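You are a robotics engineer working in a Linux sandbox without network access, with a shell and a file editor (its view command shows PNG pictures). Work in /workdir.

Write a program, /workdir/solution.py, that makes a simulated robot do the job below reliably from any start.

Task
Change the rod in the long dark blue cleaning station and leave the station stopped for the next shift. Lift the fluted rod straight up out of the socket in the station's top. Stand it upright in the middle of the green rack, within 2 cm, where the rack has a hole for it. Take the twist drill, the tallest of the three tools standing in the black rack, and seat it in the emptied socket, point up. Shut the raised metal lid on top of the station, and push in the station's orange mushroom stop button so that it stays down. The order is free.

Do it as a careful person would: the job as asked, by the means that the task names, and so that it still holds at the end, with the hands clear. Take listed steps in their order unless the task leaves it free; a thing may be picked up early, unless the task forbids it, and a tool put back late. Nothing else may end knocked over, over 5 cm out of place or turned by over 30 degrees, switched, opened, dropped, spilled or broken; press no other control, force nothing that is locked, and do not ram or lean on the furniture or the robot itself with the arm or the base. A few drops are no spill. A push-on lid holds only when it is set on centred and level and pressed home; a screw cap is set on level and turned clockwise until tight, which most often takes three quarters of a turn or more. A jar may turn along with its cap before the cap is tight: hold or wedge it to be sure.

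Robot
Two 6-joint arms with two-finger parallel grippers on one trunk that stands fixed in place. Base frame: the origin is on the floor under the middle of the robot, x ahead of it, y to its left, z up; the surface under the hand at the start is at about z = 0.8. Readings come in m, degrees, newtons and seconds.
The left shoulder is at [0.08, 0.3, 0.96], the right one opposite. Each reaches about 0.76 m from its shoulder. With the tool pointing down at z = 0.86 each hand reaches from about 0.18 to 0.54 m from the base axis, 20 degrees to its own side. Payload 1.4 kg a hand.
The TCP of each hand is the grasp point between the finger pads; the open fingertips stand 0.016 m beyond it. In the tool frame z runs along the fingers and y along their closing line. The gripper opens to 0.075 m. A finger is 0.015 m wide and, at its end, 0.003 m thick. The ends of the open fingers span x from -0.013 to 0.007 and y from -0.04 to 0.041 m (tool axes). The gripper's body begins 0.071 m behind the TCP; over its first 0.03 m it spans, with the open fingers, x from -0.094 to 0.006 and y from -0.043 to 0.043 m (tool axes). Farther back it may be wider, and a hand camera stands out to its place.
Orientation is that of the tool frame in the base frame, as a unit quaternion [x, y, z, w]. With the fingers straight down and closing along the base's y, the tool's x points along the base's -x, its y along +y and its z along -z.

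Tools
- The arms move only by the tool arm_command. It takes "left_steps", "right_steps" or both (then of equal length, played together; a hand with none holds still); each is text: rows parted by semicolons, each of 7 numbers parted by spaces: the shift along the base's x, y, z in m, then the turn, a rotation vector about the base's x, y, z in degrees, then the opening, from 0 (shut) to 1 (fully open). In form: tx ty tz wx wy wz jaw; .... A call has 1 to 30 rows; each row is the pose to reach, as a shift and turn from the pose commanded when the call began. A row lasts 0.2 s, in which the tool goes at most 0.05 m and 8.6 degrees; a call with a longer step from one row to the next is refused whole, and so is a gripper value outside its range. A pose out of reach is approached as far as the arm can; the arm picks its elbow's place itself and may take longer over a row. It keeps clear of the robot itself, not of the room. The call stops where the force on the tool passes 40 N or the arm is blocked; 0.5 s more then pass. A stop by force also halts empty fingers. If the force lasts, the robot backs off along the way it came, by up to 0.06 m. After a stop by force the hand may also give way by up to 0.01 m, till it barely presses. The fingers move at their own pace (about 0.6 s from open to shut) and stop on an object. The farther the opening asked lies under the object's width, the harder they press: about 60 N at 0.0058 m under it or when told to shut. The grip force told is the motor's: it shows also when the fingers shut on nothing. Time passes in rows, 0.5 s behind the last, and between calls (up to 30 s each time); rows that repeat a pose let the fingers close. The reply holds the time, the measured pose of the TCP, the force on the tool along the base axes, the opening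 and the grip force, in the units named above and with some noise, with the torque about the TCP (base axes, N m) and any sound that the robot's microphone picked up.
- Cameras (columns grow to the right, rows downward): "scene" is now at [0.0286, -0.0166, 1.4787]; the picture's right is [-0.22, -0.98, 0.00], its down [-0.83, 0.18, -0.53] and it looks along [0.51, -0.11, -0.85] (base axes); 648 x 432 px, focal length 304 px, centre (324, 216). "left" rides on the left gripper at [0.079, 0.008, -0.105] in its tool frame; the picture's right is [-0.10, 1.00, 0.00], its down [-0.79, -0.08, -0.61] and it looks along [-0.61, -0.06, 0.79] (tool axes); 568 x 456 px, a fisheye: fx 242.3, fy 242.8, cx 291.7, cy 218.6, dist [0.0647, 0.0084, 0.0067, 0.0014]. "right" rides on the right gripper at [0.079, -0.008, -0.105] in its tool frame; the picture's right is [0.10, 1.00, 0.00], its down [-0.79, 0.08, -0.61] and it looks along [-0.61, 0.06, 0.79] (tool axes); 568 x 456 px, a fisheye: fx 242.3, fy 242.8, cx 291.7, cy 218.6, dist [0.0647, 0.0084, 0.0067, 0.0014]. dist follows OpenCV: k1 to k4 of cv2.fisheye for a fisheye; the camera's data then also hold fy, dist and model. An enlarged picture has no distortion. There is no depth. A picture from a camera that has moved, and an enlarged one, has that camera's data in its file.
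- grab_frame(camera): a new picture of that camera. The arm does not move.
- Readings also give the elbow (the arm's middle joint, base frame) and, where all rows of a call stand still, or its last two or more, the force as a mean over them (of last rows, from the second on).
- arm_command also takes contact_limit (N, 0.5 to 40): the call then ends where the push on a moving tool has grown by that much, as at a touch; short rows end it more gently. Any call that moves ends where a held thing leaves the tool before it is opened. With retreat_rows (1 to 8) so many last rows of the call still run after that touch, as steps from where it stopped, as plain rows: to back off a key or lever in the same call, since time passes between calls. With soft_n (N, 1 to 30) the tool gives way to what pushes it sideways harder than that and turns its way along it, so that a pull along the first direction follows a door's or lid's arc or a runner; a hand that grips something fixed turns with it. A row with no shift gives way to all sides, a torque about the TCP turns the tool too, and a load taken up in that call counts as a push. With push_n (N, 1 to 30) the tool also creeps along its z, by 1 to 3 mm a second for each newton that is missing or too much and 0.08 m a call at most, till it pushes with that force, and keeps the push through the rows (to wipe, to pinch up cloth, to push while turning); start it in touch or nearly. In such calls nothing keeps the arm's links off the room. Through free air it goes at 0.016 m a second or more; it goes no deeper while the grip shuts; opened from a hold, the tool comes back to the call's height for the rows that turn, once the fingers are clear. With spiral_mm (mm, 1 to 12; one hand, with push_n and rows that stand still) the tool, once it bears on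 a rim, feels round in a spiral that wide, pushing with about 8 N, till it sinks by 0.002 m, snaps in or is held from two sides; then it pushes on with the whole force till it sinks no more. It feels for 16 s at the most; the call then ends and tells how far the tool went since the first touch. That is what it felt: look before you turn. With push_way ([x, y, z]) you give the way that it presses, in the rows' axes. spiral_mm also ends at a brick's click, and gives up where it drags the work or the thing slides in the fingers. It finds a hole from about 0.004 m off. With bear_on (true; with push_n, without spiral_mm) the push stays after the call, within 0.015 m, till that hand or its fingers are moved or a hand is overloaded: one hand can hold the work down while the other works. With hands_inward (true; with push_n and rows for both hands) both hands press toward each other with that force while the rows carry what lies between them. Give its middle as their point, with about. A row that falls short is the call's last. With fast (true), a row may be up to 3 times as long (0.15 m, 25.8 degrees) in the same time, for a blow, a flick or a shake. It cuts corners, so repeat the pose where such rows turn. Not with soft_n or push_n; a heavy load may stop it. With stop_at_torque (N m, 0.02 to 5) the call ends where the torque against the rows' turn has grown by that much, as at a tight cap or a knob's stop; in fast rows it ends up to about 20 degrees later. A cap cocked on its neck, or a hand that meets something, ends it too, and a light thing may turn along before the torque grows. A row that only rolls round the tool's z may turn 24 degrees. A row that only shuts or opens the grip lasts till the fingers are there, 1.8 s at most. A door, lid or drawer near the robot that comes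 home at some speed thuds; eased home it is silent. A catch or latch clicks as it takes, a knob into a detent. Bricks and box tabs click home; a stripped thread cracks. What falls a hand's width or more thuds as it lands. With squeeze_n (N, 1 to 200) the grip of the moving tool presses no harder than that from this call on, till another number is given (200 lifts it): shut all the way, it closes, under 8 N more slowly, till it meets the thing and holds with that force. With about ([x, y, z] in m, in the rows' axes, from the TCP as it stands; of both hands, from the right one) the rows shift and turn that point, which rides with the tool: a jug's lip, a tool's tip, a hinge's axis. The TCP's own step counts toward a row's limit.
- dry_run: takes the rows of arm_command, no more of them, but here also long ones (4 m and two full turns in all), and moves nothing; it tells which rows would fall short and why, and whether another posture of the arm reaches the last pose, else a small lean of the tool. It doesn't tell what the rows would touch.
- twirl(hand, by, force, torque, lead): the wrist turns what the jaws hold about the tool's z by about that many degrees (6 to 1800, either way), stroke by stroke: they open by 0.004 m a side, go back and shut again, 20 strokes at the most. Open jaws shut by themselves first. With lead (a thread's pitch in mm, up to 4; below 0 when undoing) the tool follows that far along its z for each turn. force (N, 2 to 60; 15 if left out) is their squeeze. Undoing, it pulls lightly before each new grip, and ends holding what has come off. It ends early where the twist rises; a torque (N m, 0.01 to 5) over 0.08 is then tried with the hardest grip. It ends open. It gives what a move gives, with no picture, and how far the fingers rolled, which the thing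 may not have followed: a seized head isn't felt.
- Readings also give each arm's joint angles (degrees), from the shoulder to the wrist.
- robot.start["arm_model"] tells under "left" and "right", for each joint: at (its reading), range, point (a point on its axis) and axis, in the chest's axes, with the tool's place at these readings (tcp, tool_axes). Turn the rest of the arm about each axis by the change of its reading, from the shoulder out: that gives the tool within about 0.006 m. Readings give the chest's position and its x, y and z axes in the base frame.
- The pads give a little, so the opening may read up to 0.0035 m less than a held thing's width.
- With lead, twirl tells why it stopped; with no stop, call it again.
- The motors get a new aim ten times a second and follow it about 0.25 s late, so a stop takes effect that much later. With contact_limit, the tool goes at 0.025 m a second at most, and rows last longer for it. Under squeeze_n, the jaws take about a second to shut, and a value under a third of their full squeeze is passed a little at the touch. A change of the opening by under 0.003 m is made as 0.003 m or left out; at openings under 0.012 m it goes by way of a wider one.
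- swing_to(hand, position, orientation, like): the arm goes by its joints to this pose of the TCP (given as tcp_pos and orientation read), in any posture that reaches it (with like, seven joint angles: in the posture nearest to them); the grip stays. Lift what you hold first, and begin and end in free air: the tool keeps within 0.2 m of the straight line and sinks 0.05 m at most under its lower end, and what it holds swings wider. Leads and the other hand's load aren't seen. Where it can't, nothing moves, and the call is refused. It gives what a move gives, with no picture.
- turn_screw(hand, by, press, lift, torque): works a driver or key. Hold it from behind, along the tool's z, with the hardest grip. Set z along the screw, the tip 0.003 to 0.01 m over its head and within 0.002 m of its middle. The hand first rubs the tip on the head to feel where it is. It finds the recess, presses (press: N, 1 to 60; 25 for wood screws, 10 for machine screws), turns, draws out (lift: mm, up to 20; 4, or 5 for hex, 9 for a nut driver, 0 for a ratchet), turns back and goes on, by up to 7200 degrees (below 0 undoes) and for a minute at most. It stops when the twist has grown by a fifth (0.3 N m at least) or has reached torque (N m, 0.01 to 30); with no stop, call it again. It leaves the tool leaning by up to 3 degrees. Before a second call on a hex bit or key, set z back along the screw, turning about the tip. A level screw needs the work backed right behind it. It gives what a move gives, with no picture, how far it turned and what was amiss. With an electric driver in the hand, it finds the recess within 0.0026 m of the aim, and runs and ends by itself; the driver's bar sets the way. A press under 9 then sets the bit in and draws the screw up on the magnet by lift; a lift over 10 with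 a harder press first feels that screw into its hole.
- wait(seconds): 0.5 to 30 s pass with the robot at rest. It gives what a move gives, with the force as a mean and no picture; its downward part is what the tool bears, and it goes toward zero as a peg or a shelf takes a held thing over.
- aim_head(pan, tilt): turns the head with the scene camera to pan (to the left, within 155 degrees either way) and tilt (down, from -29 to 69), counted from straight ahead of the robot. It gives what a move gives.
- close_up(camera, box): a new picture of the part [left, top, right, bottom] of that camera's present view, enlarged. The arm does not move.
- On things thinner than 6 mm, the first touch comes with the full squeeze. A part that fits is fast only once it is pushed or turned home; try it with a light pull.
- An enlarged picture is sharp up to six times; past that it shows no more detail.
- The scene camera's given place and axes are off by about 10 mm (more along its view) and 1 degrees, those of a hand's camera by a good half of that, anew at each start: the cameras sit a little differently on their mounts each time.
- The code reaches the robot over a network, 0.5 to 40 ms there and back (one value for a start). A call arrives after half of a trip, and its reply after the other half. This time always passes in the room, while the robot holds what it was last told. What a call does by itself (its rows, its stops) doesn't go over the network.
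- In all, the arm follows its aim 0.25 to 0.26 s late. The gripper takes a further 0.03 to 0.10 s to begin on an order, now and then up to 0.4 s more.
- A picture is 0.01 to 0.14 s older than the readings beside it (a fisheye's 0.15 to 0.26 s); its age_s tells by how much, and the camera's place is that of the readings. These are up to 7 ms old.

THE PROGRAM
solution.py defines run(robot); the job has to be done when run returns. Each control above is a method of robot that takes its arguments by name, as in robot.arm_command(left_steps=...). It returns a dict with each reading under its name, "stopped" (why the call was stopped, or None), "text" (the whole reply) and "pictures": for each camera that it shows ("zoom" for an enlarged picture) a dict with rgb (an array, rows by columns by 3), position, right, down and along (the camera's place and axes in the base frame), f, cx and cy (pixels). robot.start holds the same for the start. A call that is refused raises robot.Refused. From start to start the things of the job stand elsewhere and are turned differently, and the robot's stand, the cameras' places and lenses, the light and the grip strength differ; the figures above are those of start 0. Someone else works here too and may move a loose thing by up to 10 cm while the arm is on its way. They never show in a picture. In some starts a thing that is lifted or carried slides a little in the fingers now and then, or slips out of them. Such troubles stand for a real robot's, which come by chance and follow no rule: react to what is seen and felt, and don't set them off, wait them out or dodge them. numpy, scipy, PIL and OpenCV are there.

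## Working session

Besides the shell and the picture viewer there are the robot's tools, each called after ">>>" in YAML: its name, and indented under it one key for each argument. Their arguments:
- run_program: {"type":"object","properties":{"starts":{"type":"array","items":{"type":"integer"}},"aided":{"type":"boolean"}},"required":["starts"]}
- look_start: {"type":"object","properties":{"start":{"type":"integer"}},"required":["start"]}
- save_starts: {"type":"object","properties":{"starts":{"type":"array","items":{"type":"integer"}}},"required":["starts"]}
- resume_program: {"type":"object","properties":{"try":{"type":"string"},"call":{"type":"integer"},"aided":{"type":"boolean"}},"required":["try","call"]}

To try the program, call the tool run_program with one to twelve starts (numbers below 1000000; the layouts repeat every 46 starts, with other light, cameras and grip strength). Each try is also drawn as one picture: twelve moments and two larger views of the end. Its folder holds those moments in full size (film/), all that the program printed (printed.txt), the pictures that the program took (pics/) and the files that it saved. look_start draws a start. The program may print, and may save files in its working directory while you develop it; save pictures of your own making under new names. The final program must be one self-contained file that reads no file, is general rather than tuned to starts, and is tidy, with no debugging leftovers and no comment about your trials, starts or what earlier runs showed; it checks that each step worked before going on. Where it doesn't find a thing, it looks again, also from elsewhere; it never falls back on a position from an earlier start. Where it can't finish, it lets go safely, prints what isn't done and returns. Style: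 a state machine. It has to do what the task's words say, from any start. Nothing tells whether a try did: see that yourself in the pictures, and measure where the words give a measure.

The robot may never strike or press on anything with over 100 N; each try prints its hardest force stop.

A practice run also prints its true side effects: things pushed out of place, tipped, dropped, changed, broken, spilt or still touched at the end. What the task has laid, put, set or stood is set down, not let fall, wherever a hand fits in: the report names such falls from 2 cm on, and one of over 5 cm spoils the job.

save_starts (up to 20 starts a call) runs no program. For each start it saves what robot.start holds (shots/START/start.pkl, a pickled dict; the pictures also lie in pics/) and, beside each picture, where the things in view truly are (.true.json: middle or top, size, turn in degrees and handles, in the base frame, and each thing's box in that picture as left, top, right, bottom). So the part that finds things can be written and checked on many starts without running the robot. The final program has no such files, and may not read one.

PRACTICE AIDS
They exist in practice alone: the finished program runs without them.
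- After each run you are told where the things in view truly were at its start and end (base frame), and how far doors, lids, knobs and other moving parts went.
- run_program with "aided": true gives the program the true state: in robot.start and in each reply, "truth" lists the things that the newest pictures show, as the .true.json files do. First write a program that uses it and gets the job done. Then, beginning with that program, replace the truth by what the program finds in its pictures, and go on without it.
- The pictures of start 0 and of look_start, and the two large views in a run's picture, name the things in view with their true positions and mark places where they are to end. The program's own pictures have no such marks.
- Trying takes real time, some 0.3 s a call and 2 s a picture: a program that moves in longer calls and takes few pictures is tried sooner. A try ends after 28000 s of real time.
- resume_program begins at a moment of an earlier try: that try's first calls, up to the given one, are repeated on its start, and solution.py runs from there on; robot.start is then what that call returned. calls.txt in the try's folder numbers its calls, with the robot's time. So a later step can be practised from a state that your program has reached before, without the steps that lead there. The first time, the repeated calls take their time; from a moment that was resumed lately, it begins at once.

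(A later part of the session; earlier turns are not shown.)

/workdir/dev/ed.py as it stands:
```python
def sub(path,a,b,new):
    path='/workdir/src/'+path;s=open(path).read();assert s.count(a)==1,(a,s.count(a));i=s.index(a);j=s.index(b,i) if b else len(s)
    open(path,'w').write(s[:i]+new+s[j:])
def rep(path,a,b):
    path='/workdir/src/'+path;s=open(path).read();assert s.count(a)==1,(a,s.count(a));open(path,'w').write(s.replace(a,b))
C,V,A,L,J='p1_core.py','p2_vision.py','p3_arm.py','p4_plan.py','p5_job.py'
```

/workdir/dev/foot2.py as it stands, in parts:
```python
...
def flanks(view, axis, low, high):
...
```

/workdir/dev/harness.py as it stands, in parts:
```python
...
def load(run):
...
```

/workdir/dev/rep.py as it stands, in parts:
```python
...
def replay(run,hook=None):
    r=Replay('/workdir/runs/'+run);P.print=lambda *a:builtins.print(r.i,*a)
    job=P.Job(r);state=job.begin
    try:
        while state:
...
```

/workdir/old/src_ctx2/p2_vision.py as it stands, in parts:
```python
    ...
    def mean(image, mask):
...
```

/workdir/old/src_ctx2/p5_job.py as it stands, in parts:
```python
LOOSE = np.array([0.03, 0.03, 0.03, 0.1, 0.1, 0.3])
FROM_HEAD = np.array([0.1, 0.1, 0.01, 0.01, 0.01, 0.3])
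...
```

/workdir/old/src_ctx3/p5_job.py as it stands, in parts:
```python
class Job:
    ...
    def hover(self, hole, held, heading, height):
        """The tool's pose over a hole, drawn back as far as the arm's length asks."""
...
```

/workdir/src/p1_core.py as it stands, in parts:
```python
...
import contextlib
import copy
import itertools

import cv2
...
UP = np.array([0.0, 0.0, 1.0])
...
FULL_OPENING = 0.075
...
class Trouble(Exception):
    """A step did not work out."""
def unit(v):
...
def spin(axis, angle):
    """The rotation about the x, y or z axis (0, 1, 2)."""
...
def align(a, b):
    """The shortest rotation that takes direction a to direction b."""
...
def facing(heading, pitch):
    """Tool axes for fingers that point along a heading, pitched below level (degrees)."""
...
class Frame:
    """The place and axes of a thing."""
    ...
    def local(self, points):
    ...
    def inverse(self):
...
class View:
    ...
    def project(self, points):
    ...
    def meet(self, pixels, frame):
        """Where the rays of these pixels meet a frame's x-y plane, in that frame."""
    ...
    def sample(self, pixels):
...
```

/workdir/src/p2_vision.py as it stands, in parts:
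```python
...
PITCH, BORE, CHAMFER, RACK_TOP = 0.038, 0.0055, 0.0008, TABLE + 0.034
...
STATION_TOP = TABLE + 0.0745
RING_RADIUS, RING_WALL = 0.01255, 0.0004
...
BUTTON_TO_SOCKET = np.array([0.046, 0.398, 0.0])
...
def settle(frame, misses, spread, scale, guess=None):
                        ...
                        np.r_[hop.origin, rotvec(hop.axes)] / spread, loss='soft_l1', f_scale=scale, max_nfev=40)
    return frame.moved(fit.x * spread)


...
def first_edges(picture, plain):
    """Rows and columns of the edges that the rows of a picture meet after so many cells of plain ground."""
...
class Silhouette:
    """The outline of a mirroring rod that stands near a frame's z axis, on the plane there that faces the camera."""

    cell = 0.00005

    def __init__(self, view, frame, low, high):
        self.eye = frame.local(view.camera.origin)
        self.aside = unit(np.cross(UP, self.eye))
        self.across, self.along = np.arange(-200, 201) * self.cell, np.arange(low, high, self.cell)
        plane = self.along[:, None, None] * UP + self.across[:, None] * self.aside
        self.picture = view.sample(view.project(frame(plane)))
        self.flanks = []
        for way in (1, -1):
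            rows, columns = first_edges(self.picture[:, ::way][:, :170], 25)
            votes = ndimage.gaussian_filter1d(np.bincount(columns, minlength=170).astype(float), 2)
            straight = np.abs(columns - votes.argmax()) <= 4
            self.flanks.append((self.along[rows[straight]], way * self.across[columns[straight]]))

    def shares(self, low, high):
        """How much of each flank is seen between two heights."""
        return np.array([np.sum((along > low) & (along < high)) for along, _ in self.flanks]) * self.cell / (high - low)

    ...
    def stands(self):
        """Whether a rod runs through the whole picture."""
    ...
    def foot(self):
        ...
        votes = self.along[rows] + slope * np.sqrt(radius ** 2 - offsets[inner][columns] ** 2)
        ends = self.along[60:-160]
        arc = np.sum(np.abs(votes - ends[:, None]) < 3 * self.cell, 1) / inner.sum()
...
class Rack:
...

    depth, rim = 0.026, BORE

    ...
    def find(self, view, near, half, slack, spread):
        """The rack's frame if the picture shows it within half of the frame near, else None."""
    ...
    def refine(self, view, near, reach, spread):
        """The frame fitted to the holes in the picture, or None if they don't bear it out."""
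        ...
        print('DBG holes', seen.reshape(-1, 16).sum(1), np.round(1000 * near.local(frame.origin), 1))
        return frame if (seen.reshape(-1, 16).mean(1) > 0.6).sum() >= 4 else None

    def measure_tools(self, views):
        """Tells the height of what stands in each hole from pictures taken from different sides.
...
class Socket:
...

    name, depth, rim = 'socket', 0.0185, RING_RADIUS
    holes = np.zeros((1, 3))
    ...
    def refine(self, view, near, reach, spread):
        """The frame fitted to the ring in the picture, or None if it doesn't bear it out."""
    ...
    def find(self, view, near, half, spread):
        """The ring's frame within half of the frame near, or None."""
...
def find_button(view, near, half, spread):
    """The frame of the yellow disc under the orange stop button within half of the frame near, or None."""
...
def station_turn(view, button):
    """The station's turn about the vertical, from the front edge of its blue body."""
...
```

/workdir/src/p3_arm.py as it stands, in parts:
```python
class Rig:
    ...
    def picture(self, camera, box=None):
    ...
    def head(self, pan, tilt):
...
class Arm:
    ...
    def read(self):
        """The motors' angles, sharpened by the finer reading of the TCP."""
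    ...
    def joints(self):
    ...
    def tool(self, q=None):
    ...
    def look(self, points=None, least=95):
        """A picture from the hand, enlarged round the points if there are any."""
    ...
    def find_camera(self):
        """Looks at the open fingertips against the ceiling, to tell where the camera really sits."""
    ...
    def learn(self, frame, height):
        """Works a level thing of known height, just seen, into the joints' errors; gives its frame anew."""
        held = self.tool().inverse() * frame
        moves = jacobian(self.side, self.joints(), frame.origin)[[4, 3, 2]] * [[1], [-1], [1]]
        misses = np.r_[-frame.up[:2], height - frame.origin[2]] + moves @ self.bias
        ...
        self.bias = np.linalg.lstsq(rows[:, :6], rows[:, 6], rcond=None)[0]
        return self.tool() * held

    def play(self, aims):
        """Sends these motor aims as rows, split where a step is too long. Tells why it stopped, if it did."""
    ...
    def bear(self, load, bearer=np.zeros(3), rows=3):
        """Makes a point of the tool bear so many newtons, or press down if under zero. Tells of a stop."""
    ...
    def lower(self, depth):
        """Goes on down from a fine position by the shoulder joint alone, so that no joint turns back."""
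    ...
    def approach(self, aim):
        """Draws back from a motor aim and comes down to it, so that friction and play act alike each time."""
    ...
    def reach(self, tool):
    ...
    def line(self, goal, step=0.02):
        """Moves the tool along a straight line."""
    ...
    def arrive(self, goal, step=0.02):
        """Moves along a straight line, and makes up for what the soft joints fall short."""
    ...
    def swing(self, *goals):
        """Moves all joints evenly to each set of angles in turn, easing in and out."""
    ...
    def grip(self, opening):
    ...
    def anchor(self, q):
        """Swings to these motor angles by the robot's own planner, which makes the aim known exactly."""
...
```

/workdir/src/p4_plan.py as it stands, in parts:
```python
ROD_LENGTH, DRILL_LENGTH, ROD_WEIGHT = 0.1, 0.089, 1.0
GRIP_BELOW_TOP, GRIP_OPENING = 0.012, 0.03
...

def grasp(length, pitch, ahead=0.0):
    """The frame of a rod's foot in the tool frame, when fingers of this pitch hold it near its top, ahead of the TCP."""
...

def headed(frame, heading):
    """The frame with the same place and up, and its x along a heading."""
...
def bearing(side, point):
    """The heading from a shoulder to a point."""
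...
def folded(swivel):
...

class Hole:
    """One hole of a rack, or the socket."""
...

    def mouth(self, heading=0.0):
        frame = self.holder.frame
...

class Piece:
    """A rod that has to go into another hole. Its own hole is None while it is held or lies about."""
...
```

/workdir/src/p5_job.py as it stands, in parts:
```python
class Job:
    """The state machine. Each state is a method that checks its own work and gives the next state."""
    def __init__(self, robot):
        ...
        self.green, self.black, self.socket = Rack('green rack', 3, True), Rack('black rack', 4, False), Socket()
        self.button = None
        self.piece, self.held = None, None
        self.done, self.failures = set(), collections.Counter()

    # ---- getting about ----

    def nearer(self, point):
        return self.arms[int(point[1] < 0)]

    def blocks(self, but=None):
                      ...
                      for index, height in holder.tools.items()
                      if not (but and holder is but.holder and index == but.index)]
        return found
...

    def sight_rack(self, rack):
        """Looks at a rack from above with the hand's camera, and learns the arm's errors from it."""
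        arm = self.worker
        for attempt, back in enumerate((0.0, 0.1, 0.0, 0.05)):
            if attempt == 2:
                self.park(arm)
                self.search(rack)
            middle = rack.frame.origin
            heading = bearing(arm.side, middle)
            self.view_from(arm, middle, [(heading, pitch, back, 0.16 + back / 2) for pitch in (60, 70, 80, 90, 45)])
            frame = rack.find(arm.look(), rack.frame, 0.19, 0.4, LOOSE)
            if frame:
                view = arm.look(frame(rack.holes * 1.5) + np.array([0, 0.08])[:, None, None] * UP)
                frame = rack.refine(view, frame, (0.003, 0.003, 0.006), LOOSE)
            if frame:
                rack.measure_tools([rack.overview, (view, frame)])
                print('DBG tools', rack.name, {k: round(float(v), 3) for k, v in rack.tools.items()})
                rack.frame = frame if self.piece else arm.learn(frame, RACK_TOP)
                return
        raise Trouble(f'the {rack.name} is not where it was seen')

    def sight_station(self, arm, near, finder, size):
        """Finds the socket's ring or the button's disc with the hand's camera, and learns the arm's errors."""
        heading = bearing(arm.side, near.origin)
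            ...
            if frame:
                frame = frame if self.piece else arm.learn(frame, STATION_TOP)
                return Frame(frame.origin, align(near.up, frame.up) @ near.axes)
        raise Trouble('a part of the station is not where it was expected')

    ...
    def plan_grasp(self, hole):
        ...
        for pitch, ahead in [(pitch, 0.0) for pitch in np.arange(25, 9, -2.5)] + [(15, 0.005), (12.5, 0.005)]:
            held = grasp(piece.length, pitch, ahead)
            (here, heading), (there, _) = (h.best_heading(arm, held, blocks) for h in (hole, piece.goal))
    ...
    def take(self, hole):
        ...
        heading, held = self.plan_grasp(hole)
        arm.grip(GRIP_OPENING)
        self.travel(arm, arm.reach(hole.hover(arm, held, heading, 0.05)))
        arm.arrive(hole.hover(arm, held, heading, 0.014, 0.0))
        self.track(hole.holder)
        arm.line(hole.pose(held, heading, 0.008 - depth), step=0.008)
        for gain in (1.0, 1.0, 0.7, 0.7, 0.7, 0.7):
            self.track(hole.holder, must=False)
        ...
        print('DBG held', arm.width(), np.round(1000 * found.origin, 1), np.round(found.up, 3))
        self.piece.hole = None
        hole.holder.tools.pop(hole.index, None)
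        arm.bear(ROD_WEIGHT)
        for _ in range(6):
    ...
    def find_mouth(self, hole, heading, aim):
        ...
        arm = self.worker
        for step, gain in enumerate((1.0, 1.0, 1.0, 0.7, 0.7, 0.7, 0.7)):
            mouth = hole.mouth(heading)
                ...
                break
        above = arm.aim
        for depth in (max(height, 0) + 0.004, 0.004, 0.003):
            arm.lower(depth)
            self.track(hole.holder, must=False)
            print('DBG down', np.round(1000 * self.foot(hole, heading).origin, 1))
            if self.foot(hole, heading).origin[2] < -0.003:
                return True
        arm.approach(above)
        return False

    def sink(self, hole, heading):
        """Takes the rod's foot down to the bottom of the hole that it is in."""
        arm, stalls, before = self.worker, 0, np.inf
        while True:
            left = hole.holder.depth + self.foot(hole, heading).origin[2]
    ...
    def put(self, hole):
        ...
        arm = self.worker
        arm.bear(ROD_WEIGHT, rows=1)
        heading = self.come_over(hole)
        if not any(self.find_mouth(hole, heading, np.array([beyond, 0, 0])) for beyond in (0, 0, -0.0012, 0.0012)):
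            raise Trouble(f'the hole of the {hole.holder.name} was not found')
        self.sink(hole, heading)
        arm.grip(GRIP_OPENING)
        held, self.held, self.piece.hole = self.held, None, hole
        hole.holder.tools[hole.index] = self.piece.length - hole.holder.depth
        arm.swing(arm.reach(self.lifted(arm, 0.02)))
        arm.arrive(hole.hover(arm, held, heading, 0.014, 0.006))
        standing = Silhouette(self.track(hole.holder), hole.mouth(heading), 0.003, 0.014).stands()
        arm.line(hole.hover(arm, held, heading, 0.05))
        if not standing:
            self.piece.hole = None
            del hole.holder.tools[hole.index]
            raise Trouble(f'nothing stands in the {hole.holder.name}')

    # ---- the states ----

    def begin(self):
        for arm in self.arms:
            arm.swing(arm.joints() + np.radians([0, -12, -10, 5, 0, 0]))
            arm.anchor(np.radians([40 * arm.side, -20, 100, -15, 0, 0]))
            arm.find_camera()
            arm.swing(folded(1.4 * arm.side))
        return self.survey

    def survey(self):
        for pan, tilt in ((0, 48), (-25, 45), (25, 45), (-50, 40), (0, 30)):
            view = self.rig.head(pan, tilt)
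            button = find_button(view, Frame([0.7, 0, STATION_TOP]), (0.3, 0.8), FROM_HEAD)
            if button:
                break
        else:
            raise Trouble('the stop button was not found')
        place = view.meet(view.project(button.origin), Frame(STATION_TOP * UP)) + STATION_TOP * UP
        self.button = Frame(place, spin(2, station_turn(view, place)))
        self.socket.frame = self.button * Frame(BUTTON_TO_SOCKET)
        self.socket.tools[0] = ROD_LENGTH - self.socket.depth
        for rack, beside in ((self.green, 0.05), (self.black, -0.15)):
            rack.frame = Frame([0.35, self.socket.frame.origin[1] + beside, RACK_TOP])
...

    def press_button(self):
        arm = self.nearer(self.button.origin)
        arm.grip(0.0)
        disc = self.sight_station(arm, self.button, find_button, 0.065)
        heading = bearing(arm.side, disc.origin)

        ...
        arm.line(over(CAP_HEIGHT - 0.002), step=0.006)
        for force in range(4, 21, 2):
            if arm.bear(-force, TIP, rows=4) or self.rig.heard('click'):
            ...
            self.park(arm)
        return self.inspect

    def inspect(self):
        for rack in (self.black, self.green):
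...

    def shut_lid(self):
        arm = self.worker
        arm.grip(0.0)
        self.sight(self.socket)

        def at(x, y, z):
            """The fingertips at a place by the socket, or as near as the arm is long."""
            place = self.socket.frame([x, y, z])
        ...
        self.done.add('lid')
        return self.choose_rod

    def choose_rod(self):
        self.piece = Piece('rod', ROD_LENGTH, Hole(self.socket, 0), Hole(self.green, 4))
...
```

```bash
cd /workdir/dev; grep -v "^ \|Traceback" ../runs/023_start2/dbg.txt | awk '$1>116' | sed 's/DBG //' | grep -E "seek|down|holes|:|plan|pushed" | tail -26 | cut -c1-100
```

```text
119 holes [16 10  5 12 13 15 16 16 15] [1.1 1.3 0.5]
120 seek [ 0.4 -0.7] 7.9 [ 0.1 -0.1]
122 holes [14  7  0  9  8 10 16 16 15] [-0.6 -0.6 -0.7]
122 down [-0.5 -0.5  0.2]
124 holes [15  9  3 10  8 15 16 16 16] [0.1 0.5 0.3]
124 down [-0.  -0.5 -4.7]
129 pushed [  0.2  -1.7 -26.6]
134 holes [ 4  3  0 10  8  2 15 16  9] [0.6 0.6 0.8]
134 holes [ 4  3  0 10  7  2 15 16  9] [0.6 0.6 0.8]
134 set_piece: the green rack was lost from view
135 plan [10.5 10.2 10.   9.8  9.5  7.2  1.1  6.5  5.4] -48
139 holes [ 7  6  0 10  6  0 16 16  4] [-0.6 -1.6 -1. ]
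139 holes [ 7  7  0 10  6  0 16 16  4] [-0.6 -1.6 -1. ]
139 take_piece: the green rack was lost from view
143 holes [15 13  1 11  3 14 16 15 16] [-0.   0.3  0.8]
143 tools green rack {2: 0.044}
143 plan [10.5 10.2 10.   9.8  9.5  5.4 -0.7  6.5  3.5] -48
147 holes [ 3  3  0  8  4  0 16 15  2] [-3.9 -3.3  0.3]
147 holes [ 8  6  0 10  6  0 16 15  6] [-4.5 -2.   1. ]
147 take_piece: the green rack was lost from view
150 holes [16 13  1 12  3 15 16 16 15] [ 0.4 -0.1  0.2]
150 tools green rack {2: 0.043}
150 plan [10.5 10.2 10.   9.8  9.5  5.7 -0.5  6.5  3.8] -48
154 holes [ 9  7  0 10  6  0 16 16  6] [-4.6 -0.5  0.8]
154 holes [ 9  6  0 10  6  0 16 16  6] [-4.7 -0.4  0.9]
154 take_piece: the green rack was lost from view
```

```bash
cd /workdir/dev; python3 pv.py pics/m.png 3 0.8 023_start2:85,124,134,142,143,147; python3 an18.py 023_start2 129 147 | cut -c1-150
```

```text
132 l S n 3 move [ 0.  -3.6 -2.4  6.   0.   0. ] err [ 0.1 -0.1  0.   0.3  0.   0.3] tcp [-1.  0. -0.] aim-read [ 0.1 -0.3 -0.5  0.2  0.2 -0.1] load 0
133 l L n 1 move [ 1.5 -7.4  2.9 -1.9 -1.5 -3.5] err [-0.2 -0.3  0.3 -1.3 -0.2 -0.9] tcp [ 1. -1.  1.] aim-read [ 0.4 -0.   0.1  0.5  0.   0.3] load 0
```

View /workdir/pics/m.png

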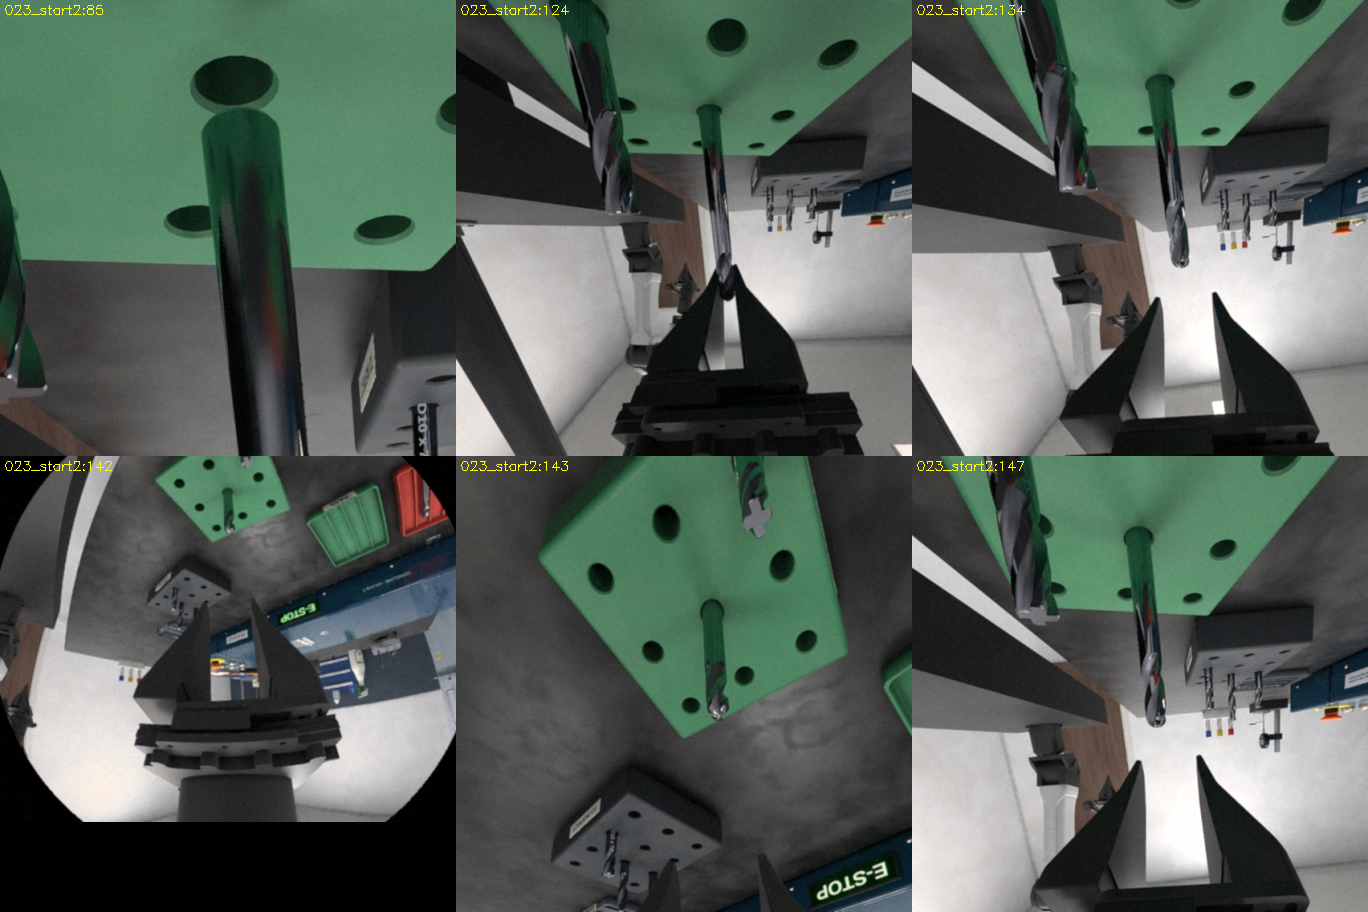

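```bash
cd /workdir; ls runs/023_start27/film runs/017_start1/film | head -40; python3 - <<'E'
import sys;sys.path.insert(0,'dev')
from harness import *
# true rod rise against TCP rise, and grip width, for each take of the rod
for run in sorted(glob.glob('runs/01[789]*')+glob.glob('runs/023*')):
    st,log=load(run);h='right' if run.endswith('t12') else 'left';out=[];z0=None
    for i,(n,kw,r) in enumerate(log):
        if isinstance(r,tuple) or n!='arm_command':continue
        t=r.get('truth') or [];t=t['things'] if isinstance(t,dict) else t
        rod=[x for x in t if 'fluted' in x['name']]
        w=r[h+'_grip_width']
        if rod and 0.005<w<0.012 and len(out)<4:
            out.append((round(w*1000,1),r[h+'_finger_force'],round(1000*(r[h+'_tcp_pos'][2]-rod[0]['centre'][2])),rod[0]['tilt']))
    print(os.path.basename(run),out)
E
```

```text
runs/017_start1/film:
00_0s.png
01_11s.png
02_22s.png
03_24s.png
04_26s.png
05_33s.png
06_50s.png
07_65s.png
08_77s.png
09_88s.png
10_99s.png
11_109s.png

runs/023_start27/film:
00_0s.png
01_11s.png
02_23s.png
03_24s.png
04_33s.png
05_44s.png
06_68s.png
07_83s.png
08_95s.png
09_106s.png
10_128s.png
11_137s.png
017_start1 [(8.7, 58.3, 32, 1), (8.5, 59.4, 33, 1)]
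017_start8 [(8.8, 52.5, 40, 0), (8.8, 53.2, 40, 0), (8.8, 52.8, 39, 0), (8.8, 53.2, 29, 36)]
018_start1 [(8.7, 58.3, 31, 0), (8.7, 59.4, 31, 0), (8.7, 58.8, 32, 1), (8.7, 58.8, 32, 1)]
018_start12 [(9.0, 49.8, 46, 0), (9.0, 50.2, 46, 0), (9.0, 49.8, 46, 0), (9.0, 50.1, 47, 0)]
018_start2 []
018_start8 [(8.0, 53.1, 41, 0), (8.0, 53.5, 41, 0), (8.0, 53.3, 41, 0), (8.0, 53.0, 40, 0)]
019_start1 [(9.0, 58.7, 32, 1), (9.0, 58.7, 32, 1), (9.0, 58.9, 33, 1), (9.0, 59.2, 33, 1)]
019_start12 [(8.7, 50.1, 50, 0), (8.7, 49.5, 50, 0), (8.7, 49.9, 50, 0), (8.7, 49.6, 50, 1)]
019_start2 []
019_start25 [(8.2, 54.8, 45, 0), (8.2, 54.9, 46, 1), (8.2, 54.8, 47, 1), (8.2, 55.2, 47, 1)]
019_start27 [(8.2, 54.4, 45, 0), (8.2, 54.0, 46, 0), (8.2, 54.3, 47, 0), (8.2, 54.5, 46, 0)]
019_start5 [(9.0, 54.3, 43, 1), (9.0, 53.8, 44, 1), (9.0, 54.0, 44, 0), (9.0, 53.5, 44, 0)]
023_start2 [(8.2, 50.0, 60, 0), (8.2, 50.0, 60, 0), (8.2, 50.1, 62, 0), (8.2, 50.3, 61, 1)]
023_start25 [(8.6, 54.9, 43, 0), (8.6, 55.0, 44, 0), (8.6, 55.2, 45, 0), (8.6, 55.5, 46, 0)]
023_start27 [(8.3, 54.1, 44, 0), (8.3, 54.0, 44, 0), (8.3, 53.8, 46, 0)]
023_start28 [(8.4, 54.3, 46, 0), (8.4, 54.9, 47, 0), (8.4, 55.0, 47, 0), (8.4, 54.8, 46, 0)]
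023_start29 [(8.3, 57.8, 53, 0), (8.3, 57.7, 54, 0), (8.3, 57.6, 55, 0), (8.3, 58.2, 55, 0)]
023_start3 [(8.2, 51.7, 53, 0), (8.2, 52.2, 54, 0), (8.2, 52.1, 56, 0), (8.2, 52.3, 56, 0)]
```

```bash
cd /workdir/dev; python3 - <<'E'
from ed import *
# silhouette with a cell that suits the picture
sub(V,'    cell = 0.00005\n','    def shares(','''    def __init__(self, view, frame, low, high):
        self.eye = frame.local(view.camera.origin)
        self.aside = unit(np.cross(UP, self.eye))
        self.cell = max(0.5 * np.linalg.norm(self.eye) / view.focal[0], 0.00005)
        count = int(0.01 / self.cell)
        self.across, self.along = np.arange(-count, count + 1) * self.cell, np.arange(low, high, self.cell)
        plane = self.along[:, None, None] * UP + self.across[:, None] * self.aside
        self.picture = view.sample(view.project(frame(plane)))
        self.flanks = []
        for way in (1, -1):
            rows, columns = first_edges(self.picture[:, ::way][:, :count * 6 // 7], count // 8)
            votes = ndimage.gaussian_filter1d(np.bincount(columns, minlength=count).astype(float), 2)
            straight = np.abs(columns - votes.argmax()) <= 4
            self.flanks.append((self.along[rows[straight]], way * self.across[columns[straight]]))

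''')
rep(V,"ends = self.along[60:-160]","ends = np.arange(self.along[0] + 0.003, self.along[-1] - 0.008, self.cell)")
rep(V,"return frame if (seen.reshape(-1, 16).mean(1) > 0.6).sum() >= 4 else None","return frame if np.maximum(seen.reshape(-1, 16).sum(1) - 6, 0).sum() >= 20 else None")
rep(V,"depth, rim = 0.026, BORE","depth, rim, opening = 0.026, BORE, 0.03")
rep(V,"name, depth, rim = 'socket', 0.0185, RING_RADIUS","name, depth, rim, opening = 'socket', 0.0185, RING_RADIUS, 0.04")
rep(C,"import copy\n","import copy\nimport dataclasses\n")
sub(L,"ROD_LENGTH, DRILL","TIP =",'''ROD_WEIGHT = 1.0
''')
sub(L,"def grasp(","def headed(",'''def grasp(height, pitch, ahead=0.0):
    """The frame of a rod's foot in the tool frame, when fingers of this pitch hold it at a height, ahead of the TCP."""
    axes = facing(0, pitch).T
    return Frame(ahead * UP - height * axes[:, 2], axes)


''')
sub(L,"class Hole:","    def mouth(",'''@dataclasses.dataclass
class Hole:
    """One hole of a rack, or the socket."""

    holder: object
    index: int

''')
sub(L,"class Piece:",None,'''@dataclasses.dataclass
class Piece:
    """A rod that has to go from its home into another hole. Its hole is the one where it was last worked at."""

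    name: str
    length: float
    grip_height: float
    home: Hole = None
    goal: Hole = None
    hole: Hole = None
''')
sub(J,"        self.button = None\n","    # ---- getting about",'''        self.button = None
        self.rod, self.drill = Piece('rod', 0.1, 0.084), Piece('drill', 0.089, 0.077)
        self.piece, self.held = None, None
        self.agenda = [self.begin, self.survey, self.press_button, self.inspect, self.shut_lid,
                       self.choose_rod, self.choose_drill, self.finish]
        self.done, self.failures = set(), collections.Counter()

''')
rep(J,"if not (but and holder is but.holder and index == but.index)]","if Hole(holder, index) != but]")
sub(J,"    def sight_rack(","    def sight_station(",'''    def sight_rack(self, rack):
        """Looks at a rack from above with the hand's camera. Gives the picture and the rack's frame in it."""
        arm = self.worker
        for attempt, back in enumerate((0.03, 0.1, 0.03, 0.06)):
            if attempt == 2:
                self.park(arm)
                self.search(rack)
            middle = rack.frame.origin
            heading = bearing(arm.side, middle) + (0, 20, -20)[self.failures.total() % 3]
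            self.view_from(arm, middle, [(heading, pitch, back, 0.145 + back / 2) for pitch in (60, 70, 80, 90, 45)])
            frame = rack.find(arm.look(), rack.frame, 0.19, 0.4, LOOSE)
            if frame:
                view = arm.look(frame(rack.holes * 1.5) + np.array([0, 0.08])[:, None, None] * UP)
                frame = rack.refine(view, frame, (0.003, 0.003, 0.006), LOOSE)
            if frame:
                print('DBG sighted', rack.name, np.round(1000 * (frame.origin - rack.frame.origin)))
                rack.frame = frame
                return view, frame
        raise Trouble(f'the {rack.name} is not where it was seen')

''')
rep(J,'''        """Finds the socket's ring or the button's disc with the hand's camera, and learns the arm's errors."""''','''        """Finds the socket's ring or the button's disc with the hand's camera."""''')
rep(J,'''                frame = frame if self.piece else arm.learn(frame, STATION_TOP)
                return Frame(frame.origin, align(near.up, frame.up) @ near.axes)
''','''                return frame
''')
rep(J,'''        disc = self.sight_station(arm, self.button, find_button, 0.065)
''','''        disc = arm.learn(self.sight_station(arm, self.button, find_button, 0.065), STATION_TOP)
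''')
rep(J,'''        self.sight(self.socket)

        def at(''','''        self.sight(self.socket)
        self.socket.frame = arm.learn(self.socket.frame, STATION_TOP)

        def at(''')
rep(A,'''        held = self.tool().inverse() * frame
        moves = jac''','''        seen = self.tool().inverse() * frame
        moves = jac''')
rep(A,'''        return self.tool() * held

    def play''','''        seen = self.tool() * seen
        return Frame(seen.origin, align(frame.up, seen.up) @ frame.axes)

    def play''')
rep(J,"held = grasp(piece.length, pitch, ahead)","held = grasp(piece.grip_height, pitch, ahead)")
rep(J,'''        arm.grip(GRIP_OPENING)
        self.travel(arm, arm.reach(hole.hover(arm, held, heading, 0.05)))
        arm.arrive(hole.hover(arm, held, heading, 0.014, 0.0))
''','''        arm.grip(hole.holder.opening)
        self.travel(arm, arm.reach(hole.hover(arm, held, heading, 0.055)))
        arm.arrive(hole.hover(arm, held, heading, 0.016, 0.004))
''')
rep(J,"for gain in (1.0, 1.0, 0.7, 0.7, 0.7, 0.7):","for gain in GAINS:")
rep(J,'''            arm.grip(GRIP_OPENING)
            raise''','''            arm.grip(hole.holder.opening)
            raise''')
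rep(J,'''        self.piece.hole = None
        hole.holder.tools.pop(hole.index, None)
''','''        hole.holder.tools.pop(hole.index, None)
''')
rep(J,"for step, gain in enumerate((1.0, 1.0, 1.0, 0.7, 0.7, 0.7, 0.7)):","for step, gain in enumerate(GAINS):")
rep(L,"ROD_WEIGHT = 1.0\n","ROD_WEIGHT = 1.0\nGAINS = (1.0, 1.0, 0.7, 0.5, 0.5, 0.5, 0.5)\n")
sub(J,"        above = arm.aim\n","    def sink(",'''        above = arm.aim
        for _ in range(4):
            arm.lower(max(height, 0) + 0.0035)
            self.track(hole.holder, must=False)
            before, height = height, self.foot(hole, heading).origin[2]
            print('DBG down', np.round(1000 * self.foot(hole, heading).origin, 1))
            if height < -0.003:
                return True
            if before < 0.001 and height > -0.0012:
                break
        arm.approach(above)
        return False

''')
sub(J,"        arm.bear(ROD_WEIGHT, rows=1)\n",None,'''        arm.bear(ROD_WEIGHT, rows=1)
        heading = self.come_over(hole)
        if not any(self.find_mouth(hole, heading, np.array([beyond, 0, 0]) / 1000) for beyond in (0, 0, -1, 0, 1, -1)):
            raise Trouble(f'the hole of the {hole.holder.name} was not found')
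        self.sink(hole, heading)
        arm.grip(hole.holder.opening)
        held, self.held = self.held, None
        hole.holder.tools[hole.index] = self.piece.length - hole.holder.depth
        arm.swing(arm.reach(self.lifted(arm, 0.02)))
        arm.line(hole.hover(arm, held, heading, 0.055))

    def stands_in(self, hole):
        mouth = hole.mouth()
        view = self.worker.look(mouth([[0, 0, 0], [0, 0, 0.02]]))
        return Silhouette(view, mouth, 0.003, 0.016).stands()

    # ---- the states ----

    def next_part(self):
        self.failures.clear()
        return self.agenda.pop(0)

    def begin(self):
        for arm in self.arms:
            arm.grip(FULL_OPENING)
            arm.swing(arm.joints() + np.radians([0, -12, -10, 5, 0, 0]))
            arm.anchor(np.radians([40 * arm.side, -20, 100, -15, 0, 0]))
            arm.find_camera()
            arm.swing(folded(1.4 * arm.side))
        return self.next_part

    def survey(self):
        for pan, tilt in ((0, 48), (-25, 45), (25, 45), (-50, 40), (0, 30)):
            view = self.rig.head(pan, tilt)
            button = find_button(view, Frame([0.7, 0, STATION_TOP]), (0.3, 0.8), FROM_HEAD)
            if button:
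                break
        else:
            raise Trouble('the stop button was not found')
        place = view.meet(view.project(button.origin), Frame(STATION_TOP * UP)) + STATION_TOP * UP
        self.button = Frame(place, spin(2, station_turn(view, place)))
        self.socket.frame = self.button * Frame(BUTTON_TO_SOCKET)
        self.socket.tools[0] = self.rod.length - self.socket.depth
        for rack, beside in ((self.green, 0.05), (self.black, -0.15)):
            rack.frame = Frame([0.35, self.socket.frame.origin[1] + beside, RACK_TOP])
            self.search(rack)
        self.worker = self.nearer(self.socket.frame.origin)
        return self.next_part

@@PRESS@@
    def inspect(self):
        """Tells what stands in the racks, and which tool is the drill."""
        if self.failures['inspect']:
            self.park(self.worker)
        for rack in (self.green, self.black):
            if self.failures['inspect']:
                self.search(rack)
            rack.measure_tools([self.sight_rack(rack), rack.overview][::-1])
            rack.frame = self.worker.learn(rack.frame, RACK_TOP)
            print('DBG tools', rack.name, {k: round(float(v), 3) for k, v in rack.tools.items()})
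        heights = sorted(self.black.tools.values())
        if len(heights) < 2 or heights[-1] - heights[-2] < 0.007:
            raise Trouble('no tool in the black rack is plainly the tallest')
        self.drill.home = Hole(self.black, max(self.black.tools, key=self.black.tools.get))
        return self.next_part

@@LID@@
    def choose_rod(self):
        self.piece = self.rod
        self.rod.hole = self.rod.home = Hole(self.socket, 0)
        self.rod.goal = Hole(self.green, 4)
        return self.take_piece

    def choose_drill(self):
        if self.socket.tools or not self.drill.home:
            return self.next_part
        self.piece = self.drill
        self.drill.hole, self.drill.goal = self.drill.home, Hole(self.socket, 0)
        self.sight(self.black)
        return self.take_piece

    def take_piece(self):
        self.take(self.piece.hole)
        return self.set_piece

    def set_piece(self):
        goal = self.piece.goal
        if goal.holder is not self.socket or self.failures:
            self.sight(goal.holder)
        self.piece.hole = goal
        self.put(goal)
        return self.find_piece

    def put_back(self):
        """Returns the piece to where it came from, for a fresh grasp."""
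        self.sight(self.piece.home.holder)
        self.piece.hole = self.piece.home
        self.put(self.piece.home)
        return self.find_piece

    def find_piece(self):
        """Looks whether the piece stands where it was last worked at, or in a hole nearby."""
        piece, last = self.piece, self.piece.hole
        holder = last.holder
        holder.tools[last.index] = piece.length - holder.depth
        self.sight(holder)
        del holder.tools[last.index]
        free = [Hole(holder, index) for index in range(len(holder.holes)) if index not in holder.tools]
        for hole in sorted(free, key=lambda hole: hole != last):
            if self.stands_in(hole):
                piece.hole, holder.tools[hole.index] = hole, piece.length - holder.depth
                if hole != piece.goal:
                    return self.take_piece
                self.done.add(piece.name)
                return self.next_part
        print(f'The {piece.name} does not stand in the {holder.name}.')
        return self.next_part

    def finish(self):
        for arm in self.arms:
            self.park(arm)
        return None

    def after_trouble(self, state):
        """The state to go on with: the same once more, a way round the trouble, or the next part of the job."""
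        self.failures[state.__name__] += 1
        if self.held and not self.holding():
            self.held, self.worker.load = None, 0.0
        self.withdraw()
        if state in (self.begin, self.survey, self.finish):
            return state if self.failures.total() < 3 else None
        if state in (self.press_button, self.inspect, self.shut_lid, self.choose_drill):
            return state if self.failures.total() < 4 else self.next_part
        if self.failures.total() > 8:
            return self.next_part
        if self.held:
            return self.put_back if state == self.set_piece and self.failures['set_piece'] % 2 == 0 else self.set_piece
        return self.find_piece


def run(robot):
    job = Job(robot)
    state = job.next_part
    while state:
        print('DBG state', state.__name__)
        try:
            state = state()
        except Trouble as trouble:
            print(f'{state.__name__}: {trouble}')
            state = job.after_trouble(state)
    for part, left in (('button', 'the stop button is not pressed'), ('lid', 'the lid is not shut'),
                       ('rod', 'the rod is not in the green rack'), ('drill', 'the drill is not in the socket')):
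        if part not in job.done:
            print(f'Not done: {left}.')
''' .replace('@@PRESS@@',(lambda s:s[s.index('    def press_button('):s.index('    def inspect(')])(open('/workdir/src/p5_job.py').read()).rstrip('\n').replace('return self.inspect','return self.next_part').replace('range(4, 21, 2)','range(4 + 3 * self.failures.total(), 21, 2)')+'\n')
    .replace('@@LID@@',(lambda s:s[s.index('    def shut_lid('):s.index('    def choose_rod(')])(open('/workdir/src/p5_job.py').read()).rstrip('\n').replace('return self.choose_rod','return self.next_part')+'\n'))
rep(J,"rack.measure_tools([self.sight_rack(rack), rack.overview][::-1])","close = self.sight_rack(rack)\n            rack.measure_tools([rack.overview, close])")
E
python3 foot3.py | tail -12; grep -n "GRIP_OPENING\|ROD_LENGTH\|DRILL_LENGTH" ../src/*.py; sed -i 's/state=job.begin/state=job.next_part/' rep.py
```

```text
82 019_start27 139 0.014 [-2.5  0.3  0.3] [12.1  0.2 -3.7] 0.06
83 019_start5 81 0.014 [ 0.1 -0.6  0.3] [ 0.3 -0.6  0.2] 0.05
84 019_start5 84 0.005 [0.2 0.2 0.3] [0.4 0.2 0.2] 0.03
85 019_start5 114 0.014 [-0.  -0.1 -0.2] [-0.4 -0.1 -0.1] 0.05
86 019_start5 144 0.014 [-3.1 -0.5  0.3] None 0.05
87 019_start5 147 0.02 [-2.3 -0.7 -1. ] [-2.9 -0.7  0.1] 0.06
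88 019_start5 206 0.014 [-0.9  0.4  0.4] [-0.9  0.4  0.4] 0.06
89 019_start5 209 0.005 [ 0.3 -0.5 -0.1] [-0.4 -0.5  0.2] 0.03
90 019_start5 212 0.005 [ 0.4  0.3 -0.4] [ 0.2  0.3 -0.4] 0.03
91 017_start8 85 0.087 [ 2.5 -0.1 -1.1] None 0.29
92 017_start8 88 0.087 [ 1.6  0.1 -0.3] [2.2 0.2 0.2] 0.23
45 [ 7.6319 -0.8848 -3.2703] [0.2103 0.1782 0.1404]
```

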